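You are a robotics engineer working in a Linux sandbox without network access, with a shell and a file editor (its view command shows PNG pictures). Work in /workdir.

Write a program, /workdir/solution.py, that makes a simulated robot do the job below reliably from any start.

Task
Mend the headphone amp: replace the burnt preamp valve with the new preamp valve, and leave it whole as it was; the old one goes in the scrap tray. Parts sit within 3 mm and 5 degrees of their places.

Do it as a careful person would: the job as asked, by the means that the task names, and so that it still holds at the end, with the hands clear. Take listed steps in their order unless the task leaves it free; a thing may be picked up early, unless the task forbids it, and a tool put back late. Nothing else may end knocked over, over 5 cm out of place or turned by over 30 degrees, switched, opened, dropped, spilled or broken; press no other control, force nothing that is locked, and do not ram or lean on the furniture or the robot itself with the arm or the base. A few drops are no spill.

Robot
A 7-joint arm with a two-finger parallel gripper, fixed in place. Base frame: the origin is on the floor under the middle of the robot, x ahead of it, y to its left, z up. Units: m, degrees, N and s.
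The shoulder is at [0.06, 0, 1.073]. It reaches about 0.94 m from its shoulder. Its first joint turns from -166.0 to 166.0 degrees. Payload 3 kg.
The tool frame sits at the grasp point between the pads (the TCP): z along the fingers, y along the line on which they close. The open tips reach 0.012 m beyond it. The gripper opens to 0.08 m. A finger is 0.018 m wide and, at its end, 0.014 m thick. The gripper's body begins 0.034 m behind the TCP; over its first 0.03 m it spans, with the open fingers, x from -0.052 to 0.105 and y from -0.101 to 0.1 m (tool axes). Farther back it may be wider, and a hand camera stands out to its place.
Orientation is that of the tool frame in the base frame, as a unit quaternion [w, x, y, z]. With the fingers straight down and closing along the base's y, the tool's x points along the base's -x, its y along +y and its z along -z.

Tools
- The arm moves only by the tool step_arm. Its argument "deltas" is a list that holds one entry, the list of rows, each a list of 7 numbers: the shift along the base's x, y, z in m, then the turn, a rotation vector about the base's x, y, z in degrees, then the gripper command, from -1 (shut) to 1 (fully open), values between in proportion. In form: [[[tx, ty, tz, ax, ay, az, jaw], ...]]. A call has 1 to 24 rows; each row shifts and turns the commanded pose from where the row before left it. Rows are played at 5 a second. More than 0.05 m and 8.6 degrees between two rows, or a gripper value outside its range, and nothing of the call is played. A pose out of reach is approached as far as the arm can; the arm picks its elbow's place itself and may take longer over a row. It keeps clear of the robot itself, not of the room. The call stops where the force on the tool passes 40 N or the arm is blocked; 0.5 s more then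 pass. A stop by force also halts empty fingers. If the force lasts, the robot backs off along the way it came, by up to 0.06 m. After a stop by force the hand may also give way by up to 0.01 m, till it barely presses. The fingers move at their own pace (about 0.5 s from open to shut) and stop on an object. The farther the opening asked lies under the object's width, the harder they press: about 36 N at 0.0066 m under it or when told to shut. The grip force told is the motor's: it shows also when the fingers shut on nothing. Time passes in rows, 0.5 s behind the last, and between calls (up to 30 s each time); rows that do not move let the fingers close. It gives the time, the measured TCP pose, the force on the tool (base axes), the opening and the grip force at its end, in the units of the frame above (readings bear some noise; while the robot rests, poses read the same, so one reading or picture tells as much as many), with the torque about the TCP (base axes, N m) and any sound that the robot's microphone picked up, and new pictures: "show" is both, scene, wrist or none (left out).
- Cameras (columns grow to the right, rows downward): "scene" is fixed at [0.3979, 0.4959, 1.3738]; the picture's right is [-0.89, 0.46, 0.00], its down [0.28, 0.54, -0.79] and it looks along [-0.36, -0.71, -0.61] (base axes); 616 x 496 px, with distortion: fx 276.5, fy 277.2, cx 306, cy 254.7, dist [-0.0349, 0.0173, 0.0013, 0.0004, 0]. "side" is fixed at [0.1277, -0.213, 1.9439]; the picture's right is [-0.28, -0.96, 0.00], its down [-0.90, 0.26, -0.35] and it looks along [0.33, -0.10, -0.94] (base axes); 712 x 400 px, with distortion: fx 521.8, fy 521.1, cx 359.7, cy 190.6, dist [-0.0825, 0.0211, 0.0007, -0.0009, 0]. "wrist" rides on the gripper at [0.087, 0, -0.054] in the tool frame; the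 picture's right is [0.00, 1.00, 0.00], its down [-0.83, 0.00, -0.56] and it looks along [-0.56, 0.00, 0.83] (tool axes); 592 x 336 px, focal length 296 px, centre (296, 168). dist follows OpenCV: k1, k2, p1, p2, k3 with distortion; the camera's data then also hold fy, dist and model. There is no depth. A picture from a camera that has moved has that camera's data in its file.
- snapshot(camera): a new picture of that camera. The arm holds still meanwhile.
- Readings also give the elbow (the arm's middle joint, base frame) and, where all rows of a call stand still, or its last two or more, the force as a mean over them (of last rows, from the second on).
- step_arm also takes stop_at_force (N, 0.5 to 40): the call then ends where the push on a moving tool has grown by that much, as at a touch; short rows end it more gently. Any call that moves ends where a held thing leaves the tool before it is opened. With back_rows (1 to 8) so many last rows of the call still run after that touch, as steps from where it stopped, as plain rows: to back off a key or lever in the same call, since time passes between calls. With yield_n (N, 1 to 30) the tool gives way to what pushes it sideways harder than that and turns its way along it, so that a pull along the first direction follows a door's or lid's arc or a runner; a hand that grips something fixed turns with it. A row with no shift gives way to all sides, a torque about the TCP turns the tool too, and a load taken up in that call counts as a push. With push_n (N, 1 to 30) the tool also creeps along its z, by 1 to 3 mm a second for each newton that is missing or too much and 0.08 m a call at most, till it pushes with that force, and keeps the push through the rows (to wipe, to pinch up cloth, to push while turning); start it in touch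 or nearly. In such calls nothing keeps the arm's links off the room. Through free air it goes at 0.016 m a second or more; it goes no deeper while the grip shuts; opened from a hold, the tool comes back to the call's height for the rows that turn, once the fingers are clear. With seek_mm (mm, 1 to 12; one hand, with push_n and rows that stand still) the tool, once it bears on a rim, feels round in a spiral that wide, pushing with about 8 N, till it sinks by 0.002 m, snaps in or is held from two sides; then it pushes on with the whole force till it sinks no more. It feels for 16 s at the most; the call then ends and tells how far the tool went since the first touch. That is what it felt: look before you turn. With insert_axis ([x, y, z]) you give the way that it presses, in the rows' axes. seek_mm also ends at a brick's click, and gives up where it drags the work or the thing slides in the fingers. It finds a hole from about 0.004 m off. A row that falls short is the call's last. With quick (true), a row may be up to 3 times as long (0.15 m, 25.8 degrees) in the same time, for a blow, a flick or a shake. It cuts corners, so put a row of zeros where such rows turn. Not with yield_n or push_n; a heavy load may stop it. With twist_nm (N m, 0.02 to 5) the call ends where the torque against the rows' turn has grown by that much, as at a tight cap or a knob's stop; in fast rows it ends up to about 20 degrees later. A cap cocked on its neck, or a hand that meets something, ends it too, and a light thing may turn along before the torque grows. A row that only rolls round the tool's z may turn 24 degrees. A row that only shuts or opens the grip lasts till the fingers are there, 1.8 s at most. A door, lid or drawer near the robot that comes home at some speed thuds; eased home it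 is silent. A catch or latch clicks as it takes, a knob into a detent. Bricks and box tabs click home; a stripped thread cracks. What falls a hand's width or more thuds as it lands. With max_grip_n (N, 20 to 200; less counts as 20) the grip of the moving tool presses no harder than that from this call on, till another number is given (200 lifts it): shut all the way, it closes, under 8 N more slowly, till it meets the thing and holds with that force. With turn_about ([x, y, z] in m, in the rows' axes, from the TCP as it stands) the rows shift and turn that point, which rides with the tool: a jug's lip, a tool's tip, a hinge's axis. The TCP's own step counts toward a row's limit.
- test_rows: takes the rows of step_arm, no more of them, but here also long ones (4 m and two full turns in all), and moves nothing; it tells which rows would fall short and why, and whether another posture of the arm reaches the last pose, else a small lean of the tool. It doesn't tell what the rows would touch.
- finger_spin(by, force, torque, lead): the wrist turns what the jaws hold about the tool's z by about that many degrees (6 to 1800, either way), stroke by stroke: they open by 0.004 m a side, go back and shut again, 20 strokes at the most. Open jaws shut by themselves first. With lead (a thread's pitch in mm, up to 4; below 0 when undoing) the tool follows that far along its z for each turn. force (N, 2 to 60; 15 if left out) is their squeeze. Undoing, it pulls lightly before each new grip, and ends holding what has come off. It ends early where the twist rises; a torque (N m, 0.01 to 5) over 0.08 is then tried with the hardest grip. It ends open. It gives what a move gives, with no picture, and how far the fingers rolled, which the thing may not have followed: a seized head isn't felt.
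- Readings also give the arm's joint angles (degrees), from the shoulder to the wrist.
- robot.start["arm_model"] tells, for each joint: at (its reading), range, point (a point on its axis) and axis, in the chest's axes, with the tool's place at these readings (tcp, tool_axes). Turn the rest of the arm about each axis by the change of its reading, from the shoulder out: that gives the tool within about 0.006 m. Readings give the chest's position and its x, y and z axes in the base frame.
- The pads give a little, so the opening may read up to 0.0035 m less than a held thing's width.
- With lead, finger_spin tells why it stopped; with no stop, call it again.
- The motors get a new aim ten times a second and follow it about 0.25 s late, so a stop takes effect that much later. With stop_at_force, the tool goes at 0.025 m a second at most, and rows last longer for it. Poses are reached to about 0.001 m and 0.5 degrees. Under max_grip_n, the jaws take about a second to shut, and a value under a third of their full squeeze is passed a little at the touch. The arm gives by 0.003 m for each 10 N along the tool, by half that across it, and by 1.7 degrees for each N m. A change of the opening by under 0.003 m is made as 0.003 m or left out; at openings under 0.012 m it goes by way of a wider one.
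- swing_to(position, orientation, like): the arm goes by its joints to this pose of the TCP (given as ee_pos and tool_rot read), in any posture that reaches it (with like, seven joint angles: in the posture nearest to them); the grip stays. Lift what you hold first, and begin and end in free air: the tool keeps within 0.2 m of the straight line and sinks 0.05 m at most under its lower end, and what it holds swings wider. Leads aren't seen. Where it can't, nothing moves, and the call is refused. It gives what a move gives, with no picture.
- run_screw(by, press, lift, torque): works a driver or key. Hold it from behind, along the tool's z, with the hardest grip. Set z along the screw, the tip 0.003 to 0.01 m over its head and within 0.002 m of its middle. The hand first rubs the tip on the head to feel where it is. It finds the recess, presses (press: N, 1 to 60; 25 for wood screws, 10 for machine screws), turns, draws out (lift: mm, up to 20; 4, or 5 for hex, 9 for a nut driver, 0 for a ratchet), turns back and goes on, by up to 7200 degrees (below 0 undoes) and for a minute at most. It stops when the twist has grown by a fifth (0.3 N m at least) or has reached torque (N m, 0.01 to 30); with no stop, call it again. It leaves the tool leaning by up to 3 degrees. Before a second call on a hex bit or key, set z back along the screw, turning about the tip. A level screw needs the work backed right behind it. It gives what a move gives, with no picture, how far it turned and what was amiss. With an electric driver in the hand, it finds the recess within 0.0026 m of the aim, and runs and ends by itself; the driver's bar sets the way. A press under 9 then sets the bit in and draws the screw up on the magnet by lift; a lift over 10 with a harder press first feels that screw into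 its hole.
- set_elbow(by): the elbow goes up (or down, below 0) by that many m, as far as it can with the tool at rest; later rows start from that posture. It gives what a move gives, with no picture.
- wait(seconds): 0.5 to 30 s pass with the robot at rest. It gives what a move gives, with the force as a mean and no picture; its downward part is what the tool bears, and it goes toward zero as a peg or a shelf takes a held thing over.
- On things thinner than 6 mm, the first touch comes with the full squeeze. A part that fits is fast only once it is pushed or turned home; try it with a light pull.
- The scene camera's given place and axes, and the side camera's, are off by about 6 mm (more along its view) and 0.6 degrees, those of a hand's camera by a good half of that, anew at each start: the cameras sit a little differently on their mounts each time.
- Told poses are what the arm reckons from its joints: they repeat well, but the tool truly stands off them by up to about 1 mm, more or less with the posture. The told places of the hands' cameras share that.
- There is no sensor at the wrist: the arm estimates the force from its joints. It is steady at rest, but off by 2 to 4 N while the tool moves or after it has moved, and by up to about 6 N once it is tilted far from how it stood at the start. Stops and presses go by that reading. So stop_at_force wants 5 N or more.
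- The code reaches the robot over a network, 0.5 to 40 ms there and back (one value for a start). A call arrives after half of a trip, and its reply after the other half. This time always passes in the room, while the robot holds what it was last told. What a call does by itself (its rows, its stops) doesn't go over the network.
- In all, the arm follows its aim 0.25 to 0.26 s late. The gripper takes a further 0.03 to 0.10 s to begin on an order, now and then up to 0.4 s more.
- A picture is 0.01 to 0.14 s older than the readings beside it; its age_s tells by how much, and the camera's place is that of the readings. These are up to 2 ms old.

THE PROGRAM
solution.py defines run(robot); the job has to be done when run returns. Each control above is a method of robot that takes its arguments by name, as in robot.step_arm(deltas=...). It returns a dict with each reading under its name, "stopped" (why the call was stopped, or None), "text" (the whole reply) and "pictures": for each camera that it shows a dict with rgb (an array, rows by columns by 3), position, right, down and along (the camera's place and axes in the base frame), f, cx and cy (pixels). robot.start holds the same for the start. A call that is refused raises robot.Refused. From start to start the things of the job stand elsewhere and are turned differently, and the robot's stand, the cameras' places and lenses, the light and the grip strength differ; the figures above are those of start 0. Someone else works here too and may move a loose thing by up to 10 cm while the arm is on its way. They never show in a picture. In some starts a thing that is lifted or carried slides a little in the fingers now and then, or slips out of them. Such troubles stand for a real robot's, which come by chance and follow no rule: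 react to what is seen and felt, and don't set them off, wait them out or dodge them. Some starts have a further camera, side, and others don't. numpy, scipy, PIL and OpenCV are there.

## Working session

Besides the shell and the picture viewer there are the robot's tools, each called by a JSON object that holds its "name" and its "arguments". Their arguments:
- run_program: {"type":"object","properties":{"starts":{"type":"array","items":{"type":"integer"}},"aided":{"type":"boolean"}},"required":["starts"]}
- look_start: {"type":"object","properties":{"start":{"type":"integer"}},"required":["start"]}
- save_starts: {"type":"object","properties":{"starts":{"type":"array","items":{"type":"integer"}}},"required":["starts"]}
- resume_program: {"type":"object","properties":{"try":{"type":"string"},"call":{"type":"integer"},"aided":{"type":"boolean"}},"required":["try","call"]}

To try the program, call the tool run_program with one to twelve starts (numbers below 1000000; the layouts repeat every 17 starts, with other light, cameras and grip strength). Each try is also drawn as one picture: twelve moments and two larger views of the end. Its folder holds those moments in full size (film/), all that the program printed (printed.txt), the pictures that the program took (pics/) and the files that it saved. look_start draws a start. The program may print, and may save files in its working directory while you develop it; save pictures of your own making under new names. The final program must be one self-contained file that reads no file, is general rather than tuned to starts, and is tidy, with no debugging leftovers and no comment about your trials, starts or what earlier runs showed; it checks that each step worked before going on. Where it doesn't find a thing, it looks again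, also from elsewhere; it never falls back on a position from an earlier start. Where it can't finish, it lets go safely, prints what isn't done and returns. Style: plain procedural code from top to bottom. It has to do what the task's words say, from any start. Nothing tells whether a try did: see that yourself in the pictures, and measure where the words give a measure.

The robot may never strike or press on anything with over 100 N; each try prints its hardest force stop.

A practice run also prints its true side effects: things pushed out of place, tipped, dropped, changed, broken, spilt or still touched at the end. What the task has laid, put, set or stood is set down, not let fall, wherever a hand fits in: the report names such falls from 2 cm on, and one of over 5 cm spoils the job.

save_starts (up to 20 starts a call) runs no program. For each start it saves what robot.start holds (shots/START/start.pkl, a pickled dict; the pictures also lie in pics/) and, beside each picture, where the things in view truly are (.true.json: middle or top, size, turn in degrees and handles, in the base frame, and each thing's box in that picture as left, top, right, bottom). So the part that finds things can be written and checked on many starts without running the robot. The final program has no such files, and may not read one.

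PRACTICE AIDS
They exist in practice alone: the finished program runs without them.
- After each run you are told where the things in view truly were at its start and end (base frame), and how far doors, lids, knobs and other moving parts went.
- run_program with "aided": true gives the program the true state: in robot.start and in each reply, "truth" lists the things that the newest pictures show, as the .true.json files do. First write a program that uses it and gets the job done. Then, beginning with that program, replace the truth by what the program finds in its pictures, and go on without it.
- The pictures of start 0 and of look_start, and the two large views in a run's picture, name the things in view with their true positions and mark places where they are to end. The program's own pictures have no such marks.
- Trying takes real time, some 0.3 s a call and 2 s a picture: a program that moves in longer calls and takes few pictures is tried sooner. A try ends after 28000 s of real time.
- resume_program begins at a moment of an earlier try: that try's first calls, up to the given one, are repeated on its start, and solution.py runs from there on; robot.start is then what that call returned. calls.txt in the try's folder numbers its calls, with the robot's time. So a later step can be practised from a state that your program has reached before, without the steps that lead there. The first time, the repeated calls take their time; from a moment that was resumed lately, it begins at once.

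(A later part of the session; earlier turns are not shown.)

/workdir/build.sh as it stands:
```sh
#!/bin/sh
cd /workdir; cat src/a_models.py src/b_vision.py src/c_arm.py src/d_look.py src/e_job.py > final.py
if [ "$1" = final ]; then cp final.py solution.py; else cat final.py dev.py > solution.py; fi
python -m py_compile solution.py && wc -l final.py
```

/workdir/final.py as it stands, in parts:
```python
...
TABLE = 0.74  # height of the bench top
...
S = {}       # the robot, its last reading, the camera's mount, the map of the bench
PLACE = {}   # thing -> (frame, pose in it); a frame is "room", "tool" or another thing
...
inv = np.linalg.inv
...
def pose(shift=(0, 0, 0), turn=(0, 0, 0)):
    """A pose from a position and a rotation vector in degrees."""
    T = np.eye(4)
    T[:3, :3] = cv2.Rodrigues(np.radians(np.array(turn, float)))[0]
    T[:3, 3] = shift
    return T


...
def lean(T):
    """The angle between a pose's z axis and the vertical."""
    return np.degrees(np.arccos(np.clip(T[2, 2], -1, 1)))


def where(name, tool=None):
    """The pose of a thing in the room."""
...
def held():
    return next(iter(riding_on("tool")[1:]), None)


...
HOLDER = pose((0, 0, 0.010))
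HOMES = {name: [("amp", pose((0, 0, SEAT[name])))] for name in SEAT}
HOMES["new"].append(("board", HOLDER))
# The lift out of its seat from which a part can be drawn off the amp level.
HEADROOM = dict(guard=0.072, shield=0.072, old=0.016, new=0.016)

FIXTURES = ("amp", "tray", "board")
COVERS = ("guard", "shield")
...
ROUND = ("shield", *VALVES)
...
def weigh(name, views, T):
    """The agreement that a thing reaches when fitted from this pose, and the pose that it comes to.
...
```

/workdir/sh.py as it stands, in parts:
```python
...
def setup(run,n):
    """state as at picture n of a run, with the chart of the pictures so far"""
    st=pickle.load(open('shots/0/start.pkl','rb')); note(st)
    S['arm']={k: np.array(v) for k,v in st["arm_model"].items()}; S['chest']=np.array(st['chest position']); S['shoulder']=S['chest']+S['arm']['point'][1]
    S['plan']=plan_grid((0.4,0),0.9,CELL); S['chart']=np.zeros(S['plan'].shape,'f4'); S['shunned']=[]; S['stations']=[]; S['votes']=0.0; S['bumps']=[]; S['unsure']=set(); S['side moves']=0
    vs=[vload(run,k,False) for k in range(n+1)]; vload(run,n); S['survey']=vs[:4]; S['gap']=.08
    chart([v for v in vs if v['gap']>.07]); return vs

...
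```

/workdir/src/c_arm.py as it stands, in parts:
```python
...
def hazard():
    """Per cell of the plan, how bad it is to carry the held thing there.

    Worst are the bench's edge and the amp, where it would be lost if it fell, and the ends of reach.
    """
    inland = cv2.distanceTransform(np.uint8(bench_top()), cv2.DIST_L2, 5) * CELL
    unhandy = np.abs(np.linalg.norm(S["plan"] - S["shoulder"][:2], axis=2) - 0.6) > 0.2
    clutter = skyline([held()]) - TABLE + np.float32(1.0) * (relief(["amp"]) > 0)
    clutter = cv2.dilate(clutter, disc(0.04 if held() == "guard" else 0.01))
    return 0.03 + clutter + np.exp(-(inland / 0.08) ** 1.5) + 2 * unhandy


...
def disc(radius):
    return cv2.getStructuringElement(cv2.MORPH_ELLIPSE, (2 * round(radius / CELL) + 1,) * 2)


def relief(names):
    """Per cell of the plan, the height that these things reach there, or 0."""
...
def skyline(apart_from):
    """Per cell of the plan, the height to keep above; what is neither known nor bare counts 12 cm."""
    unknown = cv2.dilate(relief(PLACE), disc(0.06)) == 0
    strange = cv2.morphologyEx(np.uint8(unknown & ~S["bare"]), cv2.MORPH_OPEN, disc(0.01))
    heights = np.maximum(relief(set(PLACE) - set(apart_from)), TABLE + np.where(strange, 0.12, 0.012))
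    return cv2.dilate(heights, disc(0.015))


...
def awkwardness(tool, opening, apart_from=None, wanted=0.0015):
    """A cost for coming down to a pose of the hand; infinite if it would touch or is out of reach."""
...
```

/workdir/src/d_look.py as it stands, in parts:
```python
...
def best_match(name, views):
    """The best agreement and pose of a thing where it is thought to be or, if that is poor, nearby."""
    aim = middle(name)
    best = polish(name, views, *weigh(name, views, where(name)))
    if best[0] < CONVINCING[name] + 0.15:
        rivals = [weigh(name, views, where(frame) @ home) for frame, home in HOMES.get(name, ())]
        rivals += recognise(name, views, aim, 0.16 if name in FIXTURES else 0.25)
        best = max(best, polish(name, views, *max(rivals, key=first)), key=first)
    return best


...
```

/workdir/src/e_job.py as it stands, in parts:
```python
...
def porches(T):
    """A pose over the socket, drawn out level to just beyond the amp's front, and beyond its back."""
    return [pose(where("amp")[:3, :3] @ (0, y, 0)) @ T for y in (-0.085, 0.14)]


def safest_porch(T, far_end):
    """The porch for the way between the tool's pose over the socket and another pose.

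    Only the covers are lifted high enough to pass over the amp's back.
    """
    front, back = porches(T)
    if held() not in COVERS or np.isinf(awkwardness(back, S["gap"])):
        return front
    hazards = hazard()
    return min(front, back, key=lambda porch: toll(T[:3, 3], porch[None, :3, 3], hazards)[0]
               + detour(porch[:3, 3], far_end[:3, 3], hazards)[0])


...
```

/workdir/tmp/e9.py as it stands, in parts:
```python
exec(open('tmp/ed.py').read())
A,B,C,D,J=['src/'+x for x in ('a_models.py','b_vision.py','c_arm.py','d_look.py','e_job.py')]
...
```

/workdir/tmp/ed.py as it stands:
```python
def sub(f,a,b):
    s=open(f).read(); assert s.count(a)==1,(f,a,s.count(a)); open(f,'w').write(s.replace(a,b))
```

```bash
cd /workdir && cp -r src src_bak33 && cat > tmp/e40.py <<'EOF'
exec(open('tmp/ed.py').read())
sub('src/e_job.py','''    Only the covers are lifted high enough to pass over the amp's back.
    """
    front, back = porches(T)
    if held() not in COVERS or np.isinf(awkwardness(back, S["gap"])):
''','''    Only the guard may pass over the amp's back: a smaller part could wedge there if it fell.
    """
    front, back = porches(T)
    if held() != "guard" or np.isinf(awkwardness(back, S["gap"])):
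''')
sub('src/c_arm.py','''    clutter = skyline([held()]) - TABLE + np.float32(1.0) * (relief(["amp"]) > 0)
    clutter = cv2.dilate(clutter, disc(0.04 if held() == "guard" else 0.01))
''','''    girth, on_amp = (0.04, 0.2) if held() == "guard" else (0.01, 1)
    clutter = skyline([held()]) - TABLE + np.float32(on_amp) * (relief(["amp"]) > 0)
    clutter = cv2.dilate(clutter, disc(girth))
''')
sub('src/d_look.py','''        rivals = [weigh(name, views, where(frame) @ home) for frame, home in HOMES.get(name, ())]
''','''        haunts = [where(frame) @ home for frame, home in HOMES.get(name, ())]
        haunts += [where("amp") @ T for T in ON_DECK if name in ROUND]
        rivals = [weigh(name, views, T) for T in haunts]
''')
sub('src/a_models.py','''HOMES["new"].append(("board", HOLDER))
''','''HOMES["new"].append(("board", HOLDER))
# Where a round part may come to stand if it falls on its way between the socket and the amp's front.
ON_DECK = [pose((0, y, 0.05)) for y in (-0.018, -0.026, -0.034)]
''')
EOF
cat tmp/ed.py; python tmp/e40.py && ./build.sh final && awk 'length>104' final.py; OMP_NUM_THREADS=1 python tmp/paths.py 70,80,84,77,79,73
```

```text
def sub(f,a,b):
    s=open(f).read(); assert s.count(a)==1,(f,a,s.count(a)); open(f,'w').write(s.replace(a,b))
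1637 final.py
70 guard length 0.47 least room 0.092 top 0.122
70 shield length 0.52 least room 0.007 top 0.140
70 old length 0.83 least room 0.011 top 0.142
70 new length 0.69 least room 0.007 top 0.139
70 shield length 0.50 least room 0.007 top 0.140
70 guard length 0.48 least room 0.092 top 0.122
73 guard length 0.38 least room 0.225 top 0.122
73 shield length 0.94 least room 0.106 top 0.140
73 old length 0.81 least room 0.080 top 0.072
73 new length 0.71 least room 0.083 top 0.068
73 shield length 0.95 least room 0.106 top 0.140
73 guard length 0.38 least room 0.225 top 0.122
77 guard length 0.58 least room 0.140 top 0.122
77 shield length 0.74 least room 0.067 top 0.122
77 old length 0.78 least room 0.096 top 0.110
77 new length 0.68 least room 0.095 top 0.112
77 shield length 0.74 least room 0.063 top 0.122
77 guard length 0.58 least room 0.140 top 0.122
79 guard length 0.57 least room 0.159 top 0.122
79 shield length 0.74 least room 0.112 top 0.122
79 old length 0.63 least room 0.170 top 0.097
79 new length 0.48 least room 0.170 top 0.068
79 shield length 0.74 least room 0.112 top 0.122
79 guard length 0.57 least room 0.159 top 0.122
80 guard length 0.68 least room 0.144 top 0.122
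80 shield length 0.63 least room 0.065 top 0.122
80 old length 0.79 least room 0.066 top 0.131
80 new length 0.66 least room 0.065 top 0.131
80 shield length 0.63 least room 0.065 top 0.122
80 guard length 0.68 least room 0.144 top 0.122
84 guard length 0.55 least room 0.140 top 0.122
84 shield length 0.77 least room 0.049 top 0.131
84 old length 0.78 least room 0.053 top 0.128
84 new length 0.65 least room 0.060 top 0.112
84 shield length 0.77 least room 0.049 top 0.131
84 guard length 0.55 least room 0.140 top 0.122
```

View /workdir/tmp/m.png

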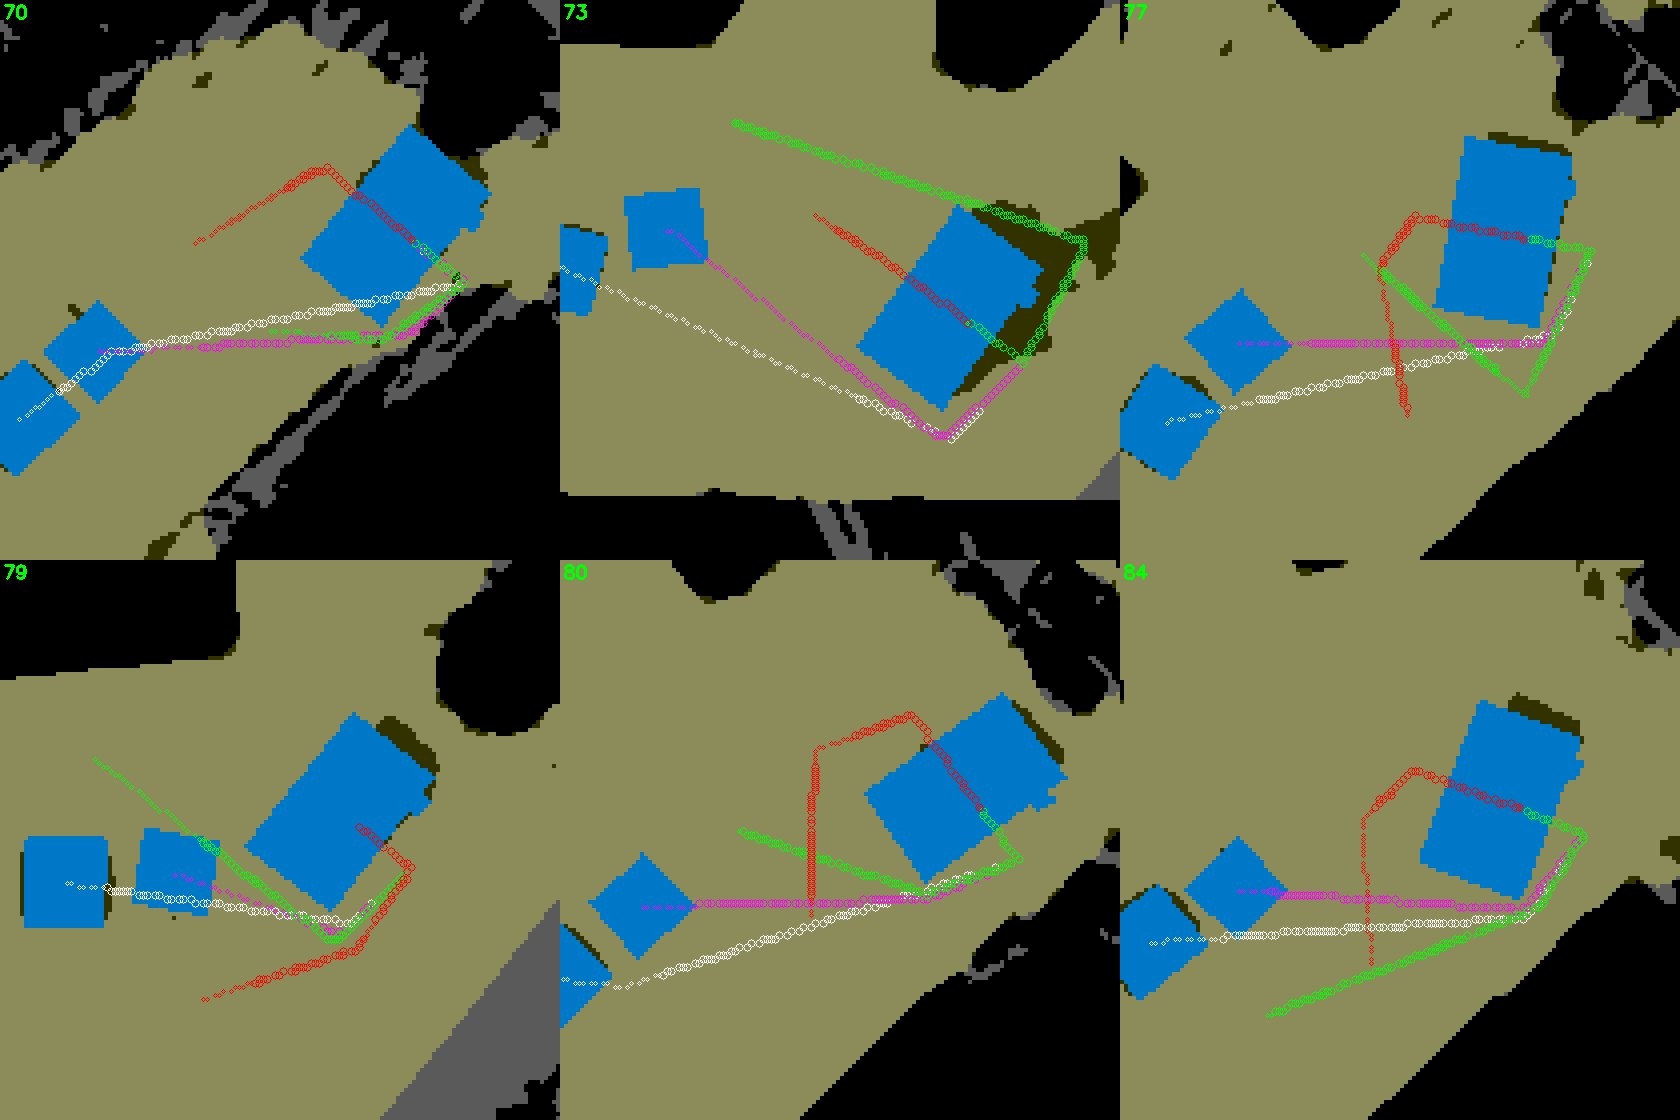

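```bash
cd /workdir && cat > tmp/o34.py <<'EOF'
exec(open('sh.py').read())
run='runs/033_start33'; vs=setup(run,45); views=vs[43:46]; S['survey']=vs[:5]
PLACE['old']=('room',pose((.7277,-.0368,.826)))
import time; t=time.time()
s,T=best_match('old',views); print(s,np.rint((inv(where('amp'))@T)[:3,3]*1000),lean(T),time.time()-t)
for P in ON_DECK:
    s,T=weigh('old',views,where('amp')@P); print(s,np.rint((inv(where('amp'))@T)[:3,3]*1000),lean(T))
EOF
OMP_NUM_THREADS=1 python tmp/o34.py; cat sh.py | head -80
```

```text
0.4558814277362556 [  1. -27.  49.] 0.1253940026070609 3.21359920501709
0.4521574640260077 [  1. -28.  49.] 0.11404072562107817
0.45491660570098447 [  1. -28.  49.] 0.08931246181401094
0.45388837245570046 [  1. -28.  49.] 0.11497402079700486
import sys,pickle,traceback
src=open('final.py').read(); exec(src)
np.set_printoptions(precision=2, suppress=True, linewidth=170)
def vload(run,n,state=True):
    d=pickle.load(open(f'{run}/v{n:03d}.pkl','rb')); d['rgb']=d['rgb'].astype('f4'); d['tones']=tones(d['rgb'])
    if state:
        PLACE.clear(); PLACE.update(d['PLACE']); S['mount']=d['mount']; S['tool']=d['tool']; S['bench colour']=d['bench']
    return d
def draw(view,names,sc=2):
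    im=cv2.resize((255*(view['rgb'][...,::-1]/255)**.8).astype('u1'),None,fx=sc,fy=sc,interpolation=cv2.INTER_CUBIC)
    for k in names:
        try:
            for u in project(view,camera(view),outline(view,k)[0]): cv2.circle(im,tuple(np.round((u+.5)*sc-.5).astype(int)),0 if sc<4 else 1,(0,255,0),-1)
        except Exception: pass
    return im
def crop(view,name,sc=4,w=400,h=400,ov=True):
    im=np.pad(draw(view,[name] if ov else [],sc),((h,h),(w,w),(0,0))); c=(project(view,camera(view),carry(where(name,view['tool']),MIDDLE[name])).clip(0,[592,336])*sc).astype(int)+[w,h]
    return im[c[1]-h//2:c[1]+h//2,c[0]-w//2:c[0]+w//2]
def tile(ims,cols,out='tmp/m.png'):
    ims=list(ims)
    while len(ims)%cols: ims.append(np.zeros_like(ims[0]))
    cv2.imwrite(out,np.vstack([np.hstack(ims[i:i+cols]) for i in range(0,len(ims),cols)]))

def setup(run,n):
    """state as at picture n of a run, with the chart of the pictures so far"""
    st=pickle.load(open('shots/0/start.pkl','rb')); note(st)
    S['arm']={k: np.array(v) for k,v in st["arm_model"].items()}; S['chest']=np.array(st['chest position']); S['shoulder']=S['chest']+S['arm']['point'][1]
    S['plan']=plan_grid((0.4,0),0.9,CELL); S['chart']=np.zeros(S['plan'].shape,'f4'); S['shunned']=[]; S['stations']=[]; S['votes']=0.0; S['bumps']=[]; S['unsure']=set(); S['side moves']=0
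    vs=[vload(run,k,False) for k in range(n+1)]; vload(run,n); S['survey']=vs[:4]; S['gap']=.08
    chart([v for v in vs if v['gap']>.07]); return vs

import json,glob
from PIL import Image
def pview(run,n,gap=0.08):
    """a view from the pictures that a plain run keeps"""
    p=json.load(open(f'{run}/pics/{n:03d}_wrist.json')); rgb=np.array(Image.open(f'{run}/pics/{n:03d}_wrist.png').convert('RGB')).astype('f4')
    axes=np.column_stack([p[k] for k in ('right','down','along')]); tool=np.eye(4)
    tool[:3,:3]=Rotation.from_matrix(axes@MOUNT[:3,:3].T).as_matrix(); tool[:3,3]=np.array(p['position'])-tool[:3,:3]@MOUNT[:3,3]
    return dict(rgb=rgb,tones=tones(rgb),tool=tool,gap=gap,f=p['f'],centre=np.array([p['cx'],p['cy']])-.5)
def pnums(run): return [int(f.split('/')[-1][:3]) for f in sorted(glob.glob(run+'/pics/*_wrist.png'))][1:]
def pstart(run,names=(*FIXTURES,'new')):
    """replay the first looks of a plain run; gives the picture numbers that are left"""
    global close_views, pictures_from
    st=pickle.load(open('shots/0/start.pkl','rb')); note(st); S.pop('bench colour',None); S.pop('survey',None)
    S['arm']={k: np.array(v) for k,v in st["arm_model"].items()}; S['chest']=np.array(st['chest position']); S['shoulder']=S['chest']+S['arm']['point'][1]
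    S['plan']=plan_grid((0.4,0),0.9,CELL); S['chart']=np.zeros(S['plan'].shape,'f4'); S['shunned']=[]; S['stations']=[]; S['bumps']=[]; S['unsure']={*FIXTURES,'new'}; S['side moves']=0; S['mount']=MOUNT
    PLACE.clear(); PLACE.update({name: ("room", np.eye(4)) for name in (*FIXTURES, "new")}); PLACE.update({name: HOMES[name][0] for name in ("old", "shield", "guard")})
    left=pnums(run)
    def pictures_from(stations): return [pview(run,left.pop(0)) for _ in stations]
    def close_views(target,count,distance):
        v=pictures_from(range(count)); chart(v); return v
    survey()
    for n in names: locate(n)
    return left
def cached(tag):
    d=pickle.load(open(f'tmp/cache/{tag}.pkl','rb')); PLACE.clear(); PLACE.update(d['PLACE']); S.update(d['S']); S['stations']=[]; S['survey']=[pview('runs/'+tag,n) for n in pnums('runs/'+tag)[:4]]; return d
def cached2(tag):
    d=pickle.load(open(f'tmp/cache2/{tag}.pkl','rb')); PLACE.clear(); PLACE.update(d['PLACE']); S.update(d['S']); S['stations']=[]; S['survey']=[pview('runs/'+tag,n) for n in pnums('runs/'+tag)[:5]]; return d
TAGS2=sorted((f[11:-4] for f in glob.glob('tmp/cache2/*.pkl')),key=lambda r:int(r.split('start')[1]))
def planpic(extra=None,sc=2):
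    im=np.zeros(S['bare'].shape+(3,),'u1'); im[S['bare']]=(90,90,90); im[bench_top()]+=np.uint8([0,50,50]); im[relief(PLACE)>0]=(200,120,0)
    if extra is not None: im[extra]=(0,0,255)
    im=cv2.resize(im,None,fx=sc,fy=sc,interpolation=cv2.INTER_NEAREST); return im
def px(p,sc=2): i,j=cells(np.atleast_2d(p)); return (int(j[0]*sc),int(i[0]*sc))
def finish(im,label,sc=2):
    im=im[100*sc:330*sc,10*sc:350*sc][::-1,::-1].copy(); cv2.putText(im,label,(3,18),0,.6,(0,255,0),2); return im
```

```bash
cd /workdir && cat > tmp/e41.py <<'EOF'
exec(open('tmp/ed.py').read())
sub('src/d_look.py','''        haunts += [where("amp") @ T for T in ON_DECK if name in ROUND]
''','''        haunts += [where("amp") @ ON_DECK] * (name in ROUND)
''')
sub('src/a_models.py','''ON_DECK = [pose((0, y, 0.05)) for y in (-0.018, -0.026, -0.034)]
''','''ON_DECK = pose((0, -0.028, 0.05))
''')
EOF
python tmp/e41.py && ./build.sh final && awk 'length>104' final.py; cmp final.py solution.py; cp final.py final_v5.py; rm -rf src_bak34; cp -r src src_bak34; python -m pyflakes solution.py 2>&1 | head
```

```text
1637 final.py
python3.13: No module named pyflakes
```

{"name": "run_program", "arguments": {"starts": [85,86,87,88,89,90,91,92,93]}}

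```text
start 85: the program ran to its end; ended at 557 s after 299 calls; force stops 0; side effects: none; picture: runs/034_start85/film.png
truly, at the start (base frame, m): headphone amp middle [0.478, -0.61, 0.786], turned -132.0 degrees; valve shield middle [0.463, -0.596, 0.823], turned -132.0 degrees; valve guard middle [0.463, -0.596, 0.845], turned -132.0 degrees; power valve middle [0.497, -0.558, 0.829], turned -132.0 degrees; power valve middle [0.428, -0.635, 0.829], turned -132.0 degrees; new preamp valve middle [0.569, -0.161, 0.758], turned 12.0 degrees; scrap tray inside top [0.559, -0.051, 0.744], turned -89.0 degrees
truly, at the end (base frame, m): headphone amp middle [0.478, -0.61, 0.786], turned -132.0 degrees; valve shield middle [0.463, -0.597, 0.823], turned -132.0 degrees; valve guard middle [0.462, -0.596, 0.845], turned -132.0 degrees; power valve middle [0.497, -0.558, 0.829], turned -132.0 degrees; power valve middle [0.428, -0.635, 0.829], turned -132.0 degrees; new preamp valve middle [0.463, -0.597, 0.821], turned 152.0 degrees; burnt preamp valve middle [0.557, -0.049, 0.754], turned 179.0 degrees; scrap tray inside top [0.559, -0.051, 0.744], turned -89.0 degrees; heated propagator lamp switch middle [0.48, -1.014, 0.885], turned to -0.0 degrees (shut 0.0, open 48.0); cress seedling middle [0.2, -0.92, 0.913], turned 80.0 degrees; heated propagator warmth selector middle [0.4, -1.021, 0.894], turned to 0.0 degrees (shut 0.0, open 150.0); teal band t-shirt middle [0.813, -0.621, 0.772], its own corners (two of the hem, then the upper outer ends) [[0.734, -0.625, 0.741], [0.806, -0.617, 0.741], [0.862, -0.719, 0.741], [0.758, -0.544, 0.741]], the middle of its top edge [0.897, -0.643, 0.745], 21% lying open
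truly, parts that move: toaster browning dial turns from 0 (shut) to 250 (open) degrees: 100 at the start, 100 to 100 on the way, 100 at the end; toaster lever slides from 0 (shut) to 76 (open) mm: -0 at the start, -0 to -0 on the way, -0 at the end; kitchen scale tare button slides from 0 (shut) to 2 (open) mm: -0 at the start, -0 to -0 on the way, -0 at the end; toaster cancel button slides from 0 (shut) to 2 (open) mm: -0 at the start, -0 to -0 on the way, -0 at the end; heated propagator lamp switch turns from 0 (shut) to 48 (open) degrees: -0 at the start, -0 to -0 on the way, -0 at the end; heated propagator warmth selector turns from 0 (shut) to 150 (open) degrees: 0 at the start, 0 to 0 on the way, 0 at the end
The amp is mended.

start 86: the program ran to its end; ended at 560 s after 304 calls; force stops 0; side effects: none; picture: runs/034_start86/film.png
truly, at the start (base frame, m): headphone amp middle [0.804, 0.12, 0.786], turned -93.0 degrees; valve shield middle [0.783, 0.121, 0.823], turned -93.0 degrees; valve guard middle [0.783, 0.121, 0.845], turned -93.0 degrees; power valve middle [0.786, 0.173, 0.829], turned -93.0 degrees; power valve middle [0.78, 0.069, 0.829], turned -93.0 degrees; new preamp valve middle [0.5, 0.488, 0.758], turned 58.0 degrees; burnt preamp valve middle [0.783, 0.121, 0.821], turned -93.0 degrees; scrap tray inside top [0.412, 0.552, 0.744], turned -43.0 degrees; valve board middle [0.514, 0.452, 0.749], turned -41.0 degrees; scrap tray middle [0.412, 0.552, 0.752], turned -43.0 degrees
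truly, at the end (base frame, m): headphone amp middle [0.804, 0.12, 0.786], turned -93.0 degrees; valve shield middle [0.783, 0.121, 0.823], turned -93.0 degrees; valve guard middle [0.783, 0.121, 0.845], turned -93.0 degrees; power valve middle [0.786, 0.173, 0.829], turned -93.0 degrees; power valve middle [0.78, 0.069, 0.829], turned -93.0 degrees; new preamp valve middle [0.784, 0.121, 0.821], turned 175.0 degrees; burnt preamp valve middle [0.407, 0.557, 0.754], turned -136.0 degrees; scrap tray inside top [0.412, 0.552, 0.744], turned -43.0 degrees; teal band t-shirt middle [1.014, 0.348, 0.772], its own corners (two of the hem, then the upper outer ends) [[0.961, 0.289, 0.741], [1.006, 0.346, 0.741], [1.118, 0.313, 0.741], [0.921, 0.364, 0.741]], the middle of its top edge [1.089, 0.391, 0.745], 21% lying open
truly, parts that move: heated propagator lamp switch turns from 0 (shut) to 48 (open) degrees: -0 at the start, -0 to -0 on the way, -0 at the end; heated propagator warmth selector turns from 0 (shut) to 150 (open) degrees: 0 at the start, 0 to 0 on the way, 0 at the end; kitchen scale tare button slides from 0 (shut) to 2 (open) mm: -0 at the start, -0 to -0 on the way, -0 at the end
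The amp is mended.

start 87: the program ran to its end; ended at 572 s after 307 calls; force stops 0; side effects: none; picture: runs/034_start87/film.png
truly, at the start (base frame, m): headphone amp middle [0.693, 0.039, 0.786], turned -40.0 degrees; valve shield middle [0.68, 0.024, 0.823], turned -40.0 degrees; valve guard middle [0.68, 0.024, 0.845], turned -40.0 degrees; power valve middle [0.639, 0.057, 0.829], turned -40.0 degrees; power valve middle [0.72, -0.01, 0.829], turned -40.0 degrees; new preamp valve middle [0.588, 0.445, 0.756], turned 125.0 degrees; scrap tray inside top [0.457, 0.512, 0.744], turned -45.0 degrees
truly, at the end (base frame, m): headphone amp middle [0.693, 0.039, 0.786], turned -40.0 degrees; valve shield middle [0.68, 0.024, 0.823], turned -39.0 degrees; valve guard middle [0.68, 0.023, 0.845], turned -40.0 degrees; power valve middle [0.639, 0.057, 0.829], turned -40.0 degrees; power valve middle [0.72, -0.01, 0.829], turned -40.0 degrees; new preamp valve middle [0.679, 0.024, 0.821], turned 170.0 degrees; burnt preamp valve middle [0.456, 0.515, 0.754], turned -120.0 degrees; scrap tray inside top [0.457, 0.512, 0.744], turned -45.0 degrees; cress seedling middle [0.827, -0.332, 0.913], turned 125.0 degrees
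truly, parts that move: heated propagator lamp switch turns from 0 (shut) to 48 (open) degrees: -0 at the start, -0 to -0 on the way, -0 at the end; heated propagator warmth selector turns from 0 (shut) to 150 (open) degrees: 0 at the start, 0 to 0 on the way, 0 at the end; kitchen scale tare button slides from 0 (shut) to 2 (open) mm: -0 at the start, -0 to -0 on the way, -0 at the end
The amp is mended.

start 88: the program ran to its end; ended at 501 s after 279 calls; force stops 0; side effects: none; picture: runs/034_start88/film.png
truly, at the start (base frame, m): headphone amp middle [0.47, -0.503, 0.786], turned -103.0 degrees; valve shield middle [0.45, -0.498, 0.823], turned -103.0 degrees; valve guard middle [0.45, -0.498, 0.845], turned -103.0 degrees; power valve middle [0.462, -0.447, 0.829], turned -103.0 degrees; power valve middle [0.439, -0.549, 0.829], turned -103.0 degrees; new preamp valve middle [0.5, -0.252, 0.758], turned -43.0 degrees; scrap tray inside top [0.553, -0.12, 0.744], turned -91.0 degrees
truly, at the end (base frame, m): headphone amp middle [0.47, -0.503, 0.786], turned -103.0 degrees; valve shield middle [0.451, -0.499, 0.823], turned -101.0 degrees; valve guard middle [0.451, -0.499, 0.845], turned -103.0 degrees; power valve middle [0.462, -0.447, 0.829], turned -103.0 degrees; power valve middle [0.439, -0.549, 0.829], turned -103.0 degrees; new preamp valve middle [0.45, -0.498, 0.821], turned 167.0 degrees; burnt preamp valve middle [0.556, -0.11, 0.754], turned -164.0 degrees; scrap tray inside top [0.553, -0.12, 0.744], turned -91.0 degrees; valve board middle [0.535, -0.238, 0.749], turned -92.0 degrees
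truly, parts that move: kitchen scale tare button slides from 0 (shut) to 2 (open) mm: -0 at the start, -0 to -0 on the way, -0 at the end; toaster browning dial turns from 0 (shut) to 250 (open) degrees: 100 at the start, 100 to 100 on the way, 100 at the end; toaster lever slides from 0 (shut) to 76 (open) mm: -0 at the start, -0 to -0 on the way, -0 at the end; toaster cancel button slides from 0 (shut) to 2 (open) mm: -0 at the start, -0 to -0 on the way, -0 at the end
The amp is mended.

start 89: the program ran to its end; ended at 488 s after 256 calls; force stops 0; side effects: none; picture: runs/034_start89/film.png
truly, at the start (base frame, m): headphone amp middle [0.595, -0.452, 0.786], turned -155.0 degrees; valve shield middle [0.587, -0.433, 0.823], turned -155.0 degrees; valve guard middle [0.587, -0.433, 0.845], turned -155.0 degrees; power valve middle [0.634, -0.411, 0.829], turned -155.0 degrees; power valve middle [0.54, -0.456, 0.829], turned -155.0 degrees; new preamp valve middle [0.546, -0.18, 0.75], turned -102.0 degrees; scrap tray inside top [0.61, 0.04, 0.744], turned -80.0 degrees; valve board middle [0.58, -0.09, 0.749], turned -90.0 degrees
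truly, at the end (base frame, m): headphone amp middle [0.595, -0.452, 0.786], turned -155.0 degrees; valve shield middle [0.587, -0.433, 0.823], turned -155.0 degrees; valve guard middle [0.587, -0.433, 0.845], turned -155.0 degrees; power valve middle [0.634, -0.411, 0.829], turned -155.0 degrees; power valve middle [0.54, -0.456, 0.829], turned -155.0 degrees; new preamp valve middle [0.546, -0.18, 0.75], turned -102.0 degrees; scrap tray inside top [0.61, 0.04, 0.744], turned -80.0 degrees; kitchen scale tare button middle [0.544, 0.445, 0.899], slid to -0.0 (shut 0.0, open 0.002); kitchen scale middle [0.63, 0.5, 0.889], turned -90.0 degrees; toaster browning dial middle [0.772, 0.5, 0.918], turned to 100.0 degrees (shut 0.0, open 250.0); toaster cancel button middle [0.775, 0.56, 0.918], slid to -0.0 (shut 0.0, open 0.002); toaster lever middle [0.881, 0.53, 1.006], slid to -0.0 (shut 0.0, open 0.076)
truly, parts that move: kitchen scale tare button slides from 0 (shut) to 2 (open) mm: -0 at the start, -0 to -0 on the way, -0 at the end; toaster browning dial turns from 0 (shut) to 250 (open) degrees: 100 at the start, 100 to 100 on the way, 100 at the end; toaster cancel button slides from 0 (shut) to 2 (open) mm: -0 at the start, -0 to -0 on the way, -0 at the end; toaster lever slides from 0 (shut) to 76 (open) mm: -0 at the start, -0 to -0 on the way, -0 at the end
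Setback: the amp is not to be found.
Setback: the amp is not to be found.
Setback: the amp is not to be found.
Setback: the amp is not to be found.
Setback: the amp is not to be found.
Setback: the amp is not to be found.
Setback: the amp is not to be found.
Setback: the amp is not to be found.
Not done: the burnt valve is not in its place at the scrap tray.
Not done: the new valve is not in its place at the amp.

start 90: the program ran to its end; ended at 562 s after 301 calls; force stops 0; side effects: none; picture: runs/034_start90/film.png
truly, at the start (base frame, m): headphone amp middle [0.494, -0.399, 0.786], turned -36.0 degrees; valve shield middle [0.482, -0.416, 0.823], turned -36.0 degrees; valve guard middle [0.482, -0.416, 0.845], turned -36.0 degrees; power valve middle [0.44, -0.386, 0.829], turned -36.0 degrees; power valve middle [0.524, -0.446, 0.829], turned -36.0 degrees; new preamp valve middle [0.551, -0.029, 0.759], turned -1.0 degrees; burnt preamp valve middle [0.482, -0.416, 0.821], turned -36.0 degrees; scrap tray inside top [0.549, 0.099, 0.744], turned -104.0 degrees
truly, at the end (base frame, m): headphone amp middle [0.494, -0.399, 0.786], turned -36.0 degrees; valve shield middle [0.483, -0.416, 0.823], turned -37.0 degrees; valve guard middle [0.482, -0.416, 0.845], turned -36.0 degrees; power valve middle [0.44, -0.386, 0.829], turned -36.0 degrees; power valve middle [0.524, -0.446, 0.829], turned -36.0 degrees; new preamp valve middle [0.483, -0.416, 0.821], turned 127.0 degrees; scrap tray inside top [0.549, 0.099, 0.744], turned -104.0 degrees; cress seedling middle [0.25, -0.77, 0.913], turned 80.0 degrees; heated propagator lamp switch middle [0.53, -0.864, 0.885], turned to -0.0 degrees (shut 0.0, open 48.0)
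truly, parts that move: kitchen scale tare button slides from 0 (shut) to 2 (open) mm: -0 at the start, -0 to -0 on the way, -0 at the end; toaster browning dial turns from 0 (shut) to 250 (open) degrees: 100 at the start, 100 to 100 on the way, 100 at the end; heated propagator lamp switch turns from 0 (shut) to 48 (open) degrees: -0 at the start, -0 to -0 on the way, -0 at the end; heated propagator warmth selector turns from 0 (shut) to 150 (open) degrees: 0 at the start, 0 to 0 on the way, 0 at the end
Setback: the valve guard is not where it was.
The amp is mended.

start 91: the program ran to its end; ended at 594 s after 331 calls; force stops 0; side effects: none; picture: runs/034_start91/film.png
truly, at the start (base frame, m): headphone amp middle [0.582, -0.383, 0.786], turned -119.0 degrees; valve shield middle [0.564, -0.373, 0.823], turned -119.0 degrees; valve guard middle [0.564, -0.373, 0.845], turned -119.0 degrees; power valve middle [0.589, -0.328, 0.829], turned -119.0 degrees; power valve middle [0.538, -0.419, 0.829], turned -119.0 degrees; new preamp valve middle [0.625, -0.117, 0.756], turned 72.0 degrees; scrap tray inside top [0.619, -0.004, 0.744], turned -82.0 degrees; scrap tray middle [0.619, -0.004, 0.752], turned -82.0 degrees; valve board middle [0.624, -0.143, 0.749], turned -88.0 degrees
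truly, at the end (base frame, m): headphone amp middle [0.582, -0.383, 0.786], turned -119.0 degrees; valve shield middle [0.565, -0.373, 0.823], turned -120.0 degrees; valve guard middle [0.564, -0.373, 0.845], turned -119.0 degrees; power valve middle [0.589, -0.328, 0.829], turned -119.0 degrees; power valve middle [0.538, -0.419, 0.829], turned -119.0 degrees; new preamp valve middle [0.564, -0.373, 0.821], turned -111.0 degrees; burnt preamp valve middle [0.619, 0.004, 0.754], turned 171.0 degrees; scrap tray inside top [0.619, -0.004, 0.744], turned -82.0 degrees; valve board middle [0.623, -0.142, 0.749], turned -87.0 degrees; jacket middle [1.002, -0.367, 1.23], turned -85.0 degrees
truly, parts that move: kitchen scale tare button slides from 0 (shut) to 2 (open) mm: -0 at the start, -0 to -0 on the way, -0 at the end; toaster browning dial turns from 0 (shut) to 250 (open) degrees: 100 at the start, 100 to 100 on the way, 100 at the end; toaster cancel button slides from 0 (shut) to 2 (open) mm: -0 at the start, -0 to -0 on the way, -0 at the end; toaster lever slides from 0 (shut) to 76 (open) mm: -0 at the start, -0 to -0 on the way, -0 at the end
Setback: the valve guard is not where it was.
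The amp is mended.

start 92: the program ran to its end; ended at 667 s after 368 calls; force stops 0; side effects: none; picture: runs/034_start92/film.png
truly, at the start (base frame, m): headphone amp middle [0.77, 0.212, 0.786], turned -65.0 degrees; valve shield middle [0.751, 0.203, 0.823], turned -65.0 degrees; valve guard middle [0.751, 0.203, 0.845], turned -65.0 degrees; power valve middle [0.729, 0.25, 0.829], turned -65.0 degrees; power valve middle [0.773, 0.156, 0.829], turned -65.0 degrees; new preamp valve middle [0.482, 0.446, 0.75], turned -50.0 degrees; burnt preamp valve middle [0.751, 0.203, 0.821], turned -65.0 degrees; scrap tray inside top [0.402, 0.448, 0.744], turned -23.0 degrees; scrap tray middle [0.402, 0.448, 0.752], turned -23.0 degrees
truly, at the end (base frame, m): headphone amp middle [0.77, 0.212, 0.786], turned -65.0 degrees; valve shield middle [0.75, 0.204, 0.823], turned -65.0 degrees; valve guard middle [0.751, 0.203, 0.845], turned -65.0 degrees; power valve middle [0.729, 0.25, 0.829], turned -65.0 degrees; power valve middle [0.773, 0.156, 0.829], turned -65.0 degrees; new preamp valve middle [0.751, 0.203, 0.821], turned -125.0 degrees; burnt preamp valve middle [0.401, 0.444, 0.754], turned -134.0 degrees; scrap tray inside top [0.402, 0.448, 0.744], turned -23.0 degrees; teal band t-shirt middle [1.014, 0.278, 0.772], its own corners (two of the hem, then the upper outer ends) [[0.961, 0.218, 0.741], [1.006, 0.275, 0.741], [1.118, 0.243, 0.741], [0.921, 0.293, 0.741]], the middle of its top edge [1.089, 0.321, 0.745], 21% lying open; valve board middle [0.515, 0.379, 0.749], turned -23.0 degrees; jacket middle [0.968, 0.52, 1.23], turned -40.0 degrees
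Setback: the new valve slipped out of the fingers.
Setback: the valve guard is not where it was.
The amp is mended.

start 93: the program ran to its end; ended at 473 s after 273 calls; force stops 0; side effects: none; picture: runs/034_start93/film.png
truly, at the start (base frame, m): headphone amp middle [0.797, 0.173, 0.786], turned -46.0 degrees; valve shield middle [0.783, 0.159, 0.823], turned -46.0 degrees; valve guard middle [0.783, 0.159, 0.845], turned -46.0 degrees; power valve middle [0.746, 0.196, 0.829], turned -46.0 degrees; power valve middle [0.819, 0.121, 0.829], turned -46.0 degrees; new preamp valve middle [0.561, 0.389, 0.76], turned 171.0 degrees; burnt preamp valve middle [0.783, 0.159, 0.821], turned -46.0 degrees; scrap tray inside top [0.455, 0.453, 0.744], turned -47.0 degrees
truly, at the end (base frame, m): headphone amp middle [0.798, 0.173, 0.786], turned -46.0 degrees; valve shield middle [0.783, 0.158, 0.823], turned -52.0 degrees; valve guard middle [0.783, 0.158, 0.845], turned -46.0 degrees; power valve middle [0.746, 0.196, 0.829], turned -46.0 degrees; power valve middle [0.819, 0.121, 0.829], turned -46.0 degrees; new preamp valve middle [0.783, 0.159, 0.821], turned -147.0 degrees; burnt preamp valve middle [0.454, 0.454, 0.754], turned -136.0 degrees; scrap tray inside top [0.455, 0.453, 0.744], turned -47.0 degrees; teal band t-shirt middle [1.049, 0.242, 0.772], its own corners (two of the hem, then the upper outer ends) [[0.996, 0.183, 0.741], [1.041, 0.24, 0.741], [1.154, 0.207, 0.741], [0.956, 0.258, 0.741]], the middle of its top edge [1.124, 0.285, 0.745], 21% lying open; jacket middle [1.003, 0.484, 1.23], turned -40.0 degrees
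truly, parts that move: kitchen scale tare button slides from 0 (shut) to 2 (open) mm: -0 at the start, -0 to -0 on the way, -0 at the end
The amp is mended.
```

```bash
cd /workdir && ls runs/034_start89/pics | wc -l; cat tmp/sheet48.py; OMP_NUM_THREADS=1 python tmp/sheet48.py runs/034_start89 0 40 tmp/m.png; head -50 runs/034_start89/calls.txt
```

```text
176
import sys,glob,cv2,numpy as np
d,lo,hi,out=sys.argv[1],int(sys.argv[2]),int(sys.argv[3]),sys.argv[4]
fs=[f for f in sorted(glob.glob(d+'/pics/*_wrist.png')) if lo<=int(f.split('/')[-1][:3])<=hi]
ims=[]
for f in fs:
    im=cv2.resize(cv2.imread(f),(395,224),interpolation=cv2.INTER_AREA)
    cv2.putText(im,f.split('/')[-1][:3],(3,16),0,0.6,(0,255,0),2); ims.append(im)
while len(ims)%4: ims.append(np.zeros_like(ims[0]))
cv2.imwrite(out,np.vstack([np.hstack(ims[i:i+4]) for i in range(0,len(ims),4)]))
print(len(fs))
11
1 2.6 s swing_to
2 3.4 s step_arm
3 4.3 s step_arm
4 5.8 s swing_to
5 6.5 s step_arm
6 7.5 s step_arm
7 8.9 s swing_to
8 9.6 s step_arm
9 10.5 s step_arm
10 12.8 s swing_to
11 14.2 s step_arm
12 15.1 s step_arm
13 16.7 s swing_to
14 17.4 s step_arm
15 18.3 s step_arm
16 28.1 s swing_to
17 29.5 s step_arm
18 30.4 s step_arm
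19 32.0 s swing_to
20 32.7 s step_arm
21 33.6 s step_arm
22 35.1 s swing_to
23 35.8 s step_arm
24 36.7 s step_arm
25 38.9 s swing_to
26 40.4 s step_arm
27 41.3 s step_arm
28 43.5 s swing_to
29 45.0 s step_arm
30 45.9 s step_arm
31 54.6 s swing_to
32 55.4 s step_arm
33 56.3 s step_arm
34 57.9 s swing_to
35 58.6 s step_arm
36 59.5 s step_arm
37 61.7 s swing_to
38 63.1 s step_arm
39 64.0 s step_arm
40 65.7 s swing_to
41 66.4 s step_arm
42 67.3 s step_arm
43 68.7 s swing_to
44 69.4 s step_arm
45 70.3 s step_arm
46 86.0 s swing_to
47 86.7 s step_arm
48 87.6 s step_arm
49 89.0 s swing_to
50 89.7 s step_arm
```

View /workdir/tmp/m.png

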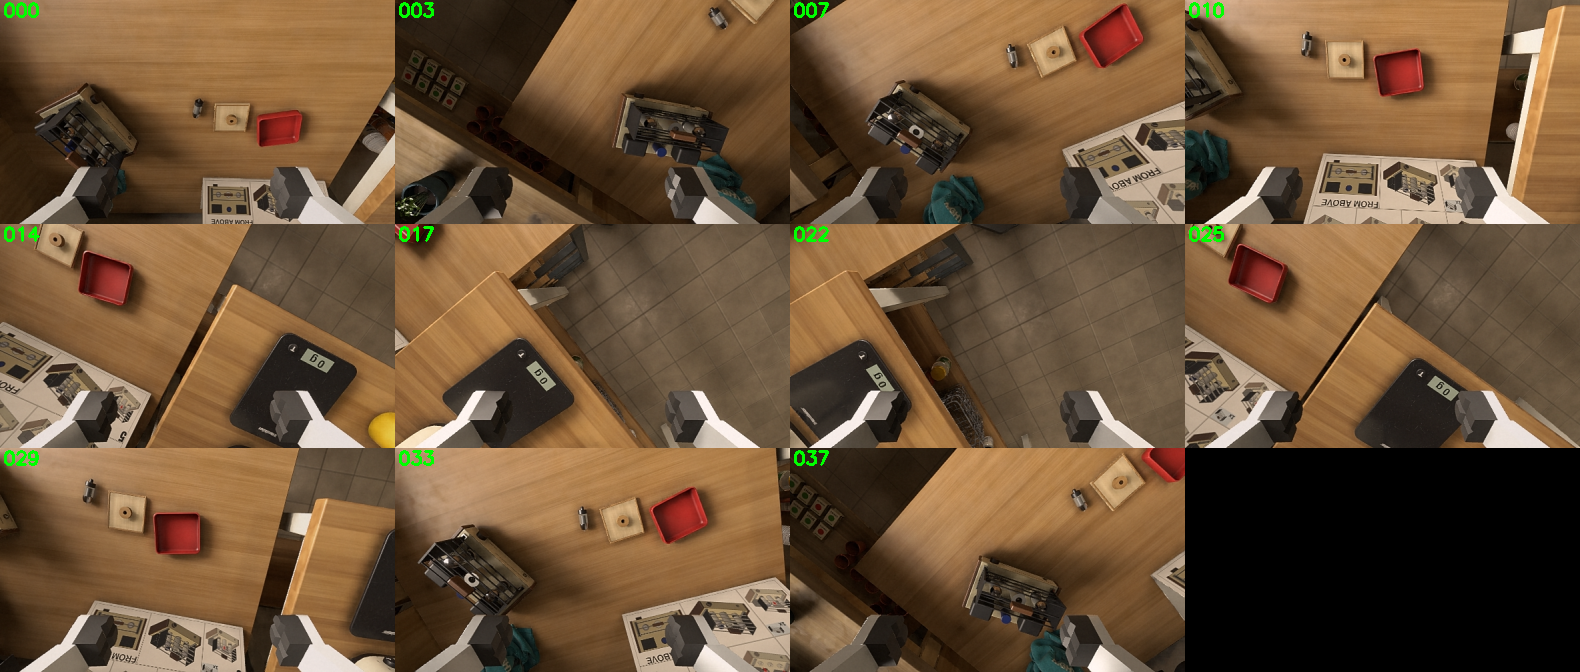

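```bash
cd /workdir && ls runs/034_start89/pics | tr '\n' ' '
```

```text
000_scene.json 000_scene.png 000_side.json 000_side.png 000_wrist.json 000_wrist.png 003_wrist.json 003_wrist.png 007_wrist.json 007_wrist.png 010_wrist.json 010_wrist.png 014_wrist.json 014_wrist.png 017_wrist.json 017_wrist.png 022_wrist.json 022_wrist.png 025_wrist.json 025_wrist.png 029_wrist.json 029_wrist.png 033_wrist.json 033_wrist.png 037_wrist.json 037_wrist.png 041_wrist.json 041_wrist.png 044_wrist.json 044_wrist.png 048_wrist.json 048_wrist.png 051_wrist.json 051_wrist.png 055_wrist.json 055_wrist.png 059_wrist.json 059_wrist.png 062_wrist.json 062_wrist.png 066_wrist.json 066_wrist.png 070_wrist.json 070_wrist.png 073_wrist.json 073_wrist.png 078_wrist.json 078_wrist.png 081_wrist.json 081_wrist.png 085_wrist.json 085_wrist.png 088_wrist.json 088_wrist.png 092_wrist.json 092_wrist.png 096_wrist.json 096_wrist.png 099_wrist.json 099_wrist.png 103_wrist.json 103_wrist.png 106_wrist.json 106_wrist.png 110_wrist.json 110_wrist.png 114_wrist.json 114_wrist.png 117_wrist.json 117_wrist.png 121_wrist.json 121_wrist.png 124_wrist.json 124_wrist.png 127_wrist.json 127_wrist.png 132_wrist.json 132_wrist.png 135_wrist.json 135_wrist.png 138_wrist.json 138_wrist.png 142_wrist.json 142_wrist.png 145_wrist.json 145_wrist.png 149_wrist.json 149_wrist.png 152_wrist.json 152_wrist.png 155_wrist.json 155_wrist.png 158_wrist.json 158_wrist.png 162_wrist.json 162_wrist.png 166_wrist.json 166_wrist.png 169_wrist.json 169_wrist.png 172_wrist.json 172_wrist.png 176_wrist.json 176_wrist.png 179_wrist.json 179_wrist.png 182_wrist.json 182_wrist.png 186_wrist.json 186_wrist.png 189_wrist.json 189_wrist.png 192_wrist.json 192_wrist.png 195_wrist.json 195_wrist.png 199_wrist.json 199_wrist.png 202_wrist.json 202_wrist.png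 205_wrist.json 205_wrist.png 208_wrist.json 208_wrist.png 211_wrist.json 211_wrist.png 215_wrist.json 215_wrist.png 218_wrist.json 218_wrist.png 221_wrist.json 221_wrist.png 225_wrist.json 225_wrist.png 228_wrist.json 228_wrist.png 232_wrist.json 232_wrist.png 235_wrist.json 235_wrist.png 238_wrist.json 238_wrist.png 241_wrist.json 241_wrist.png 244_wrist.json 244_wrist.png 248_wrist.json 248_wrist.png 251_wrist.json 251_wrist.png 254_wrist.json 254_wrist.png 257_wrist.json 257_wrist.png 260_wrist.json 260_wrist.png 264_wrist.json 264_wrist.png 267_wrist.json 267_wrist.png 270_wrist.json 270_wrist.png 273_wrist.json 273_wrist.png 276_wrist.json 276_wrist.png 280_wrist.json 280_wrist.png 283_wrist.json 283_wrist.png 286_wrist.json 286_wrist.png 289_wrist.json 289_wrist.png 292_wrist.json 292_wrist.png 
```

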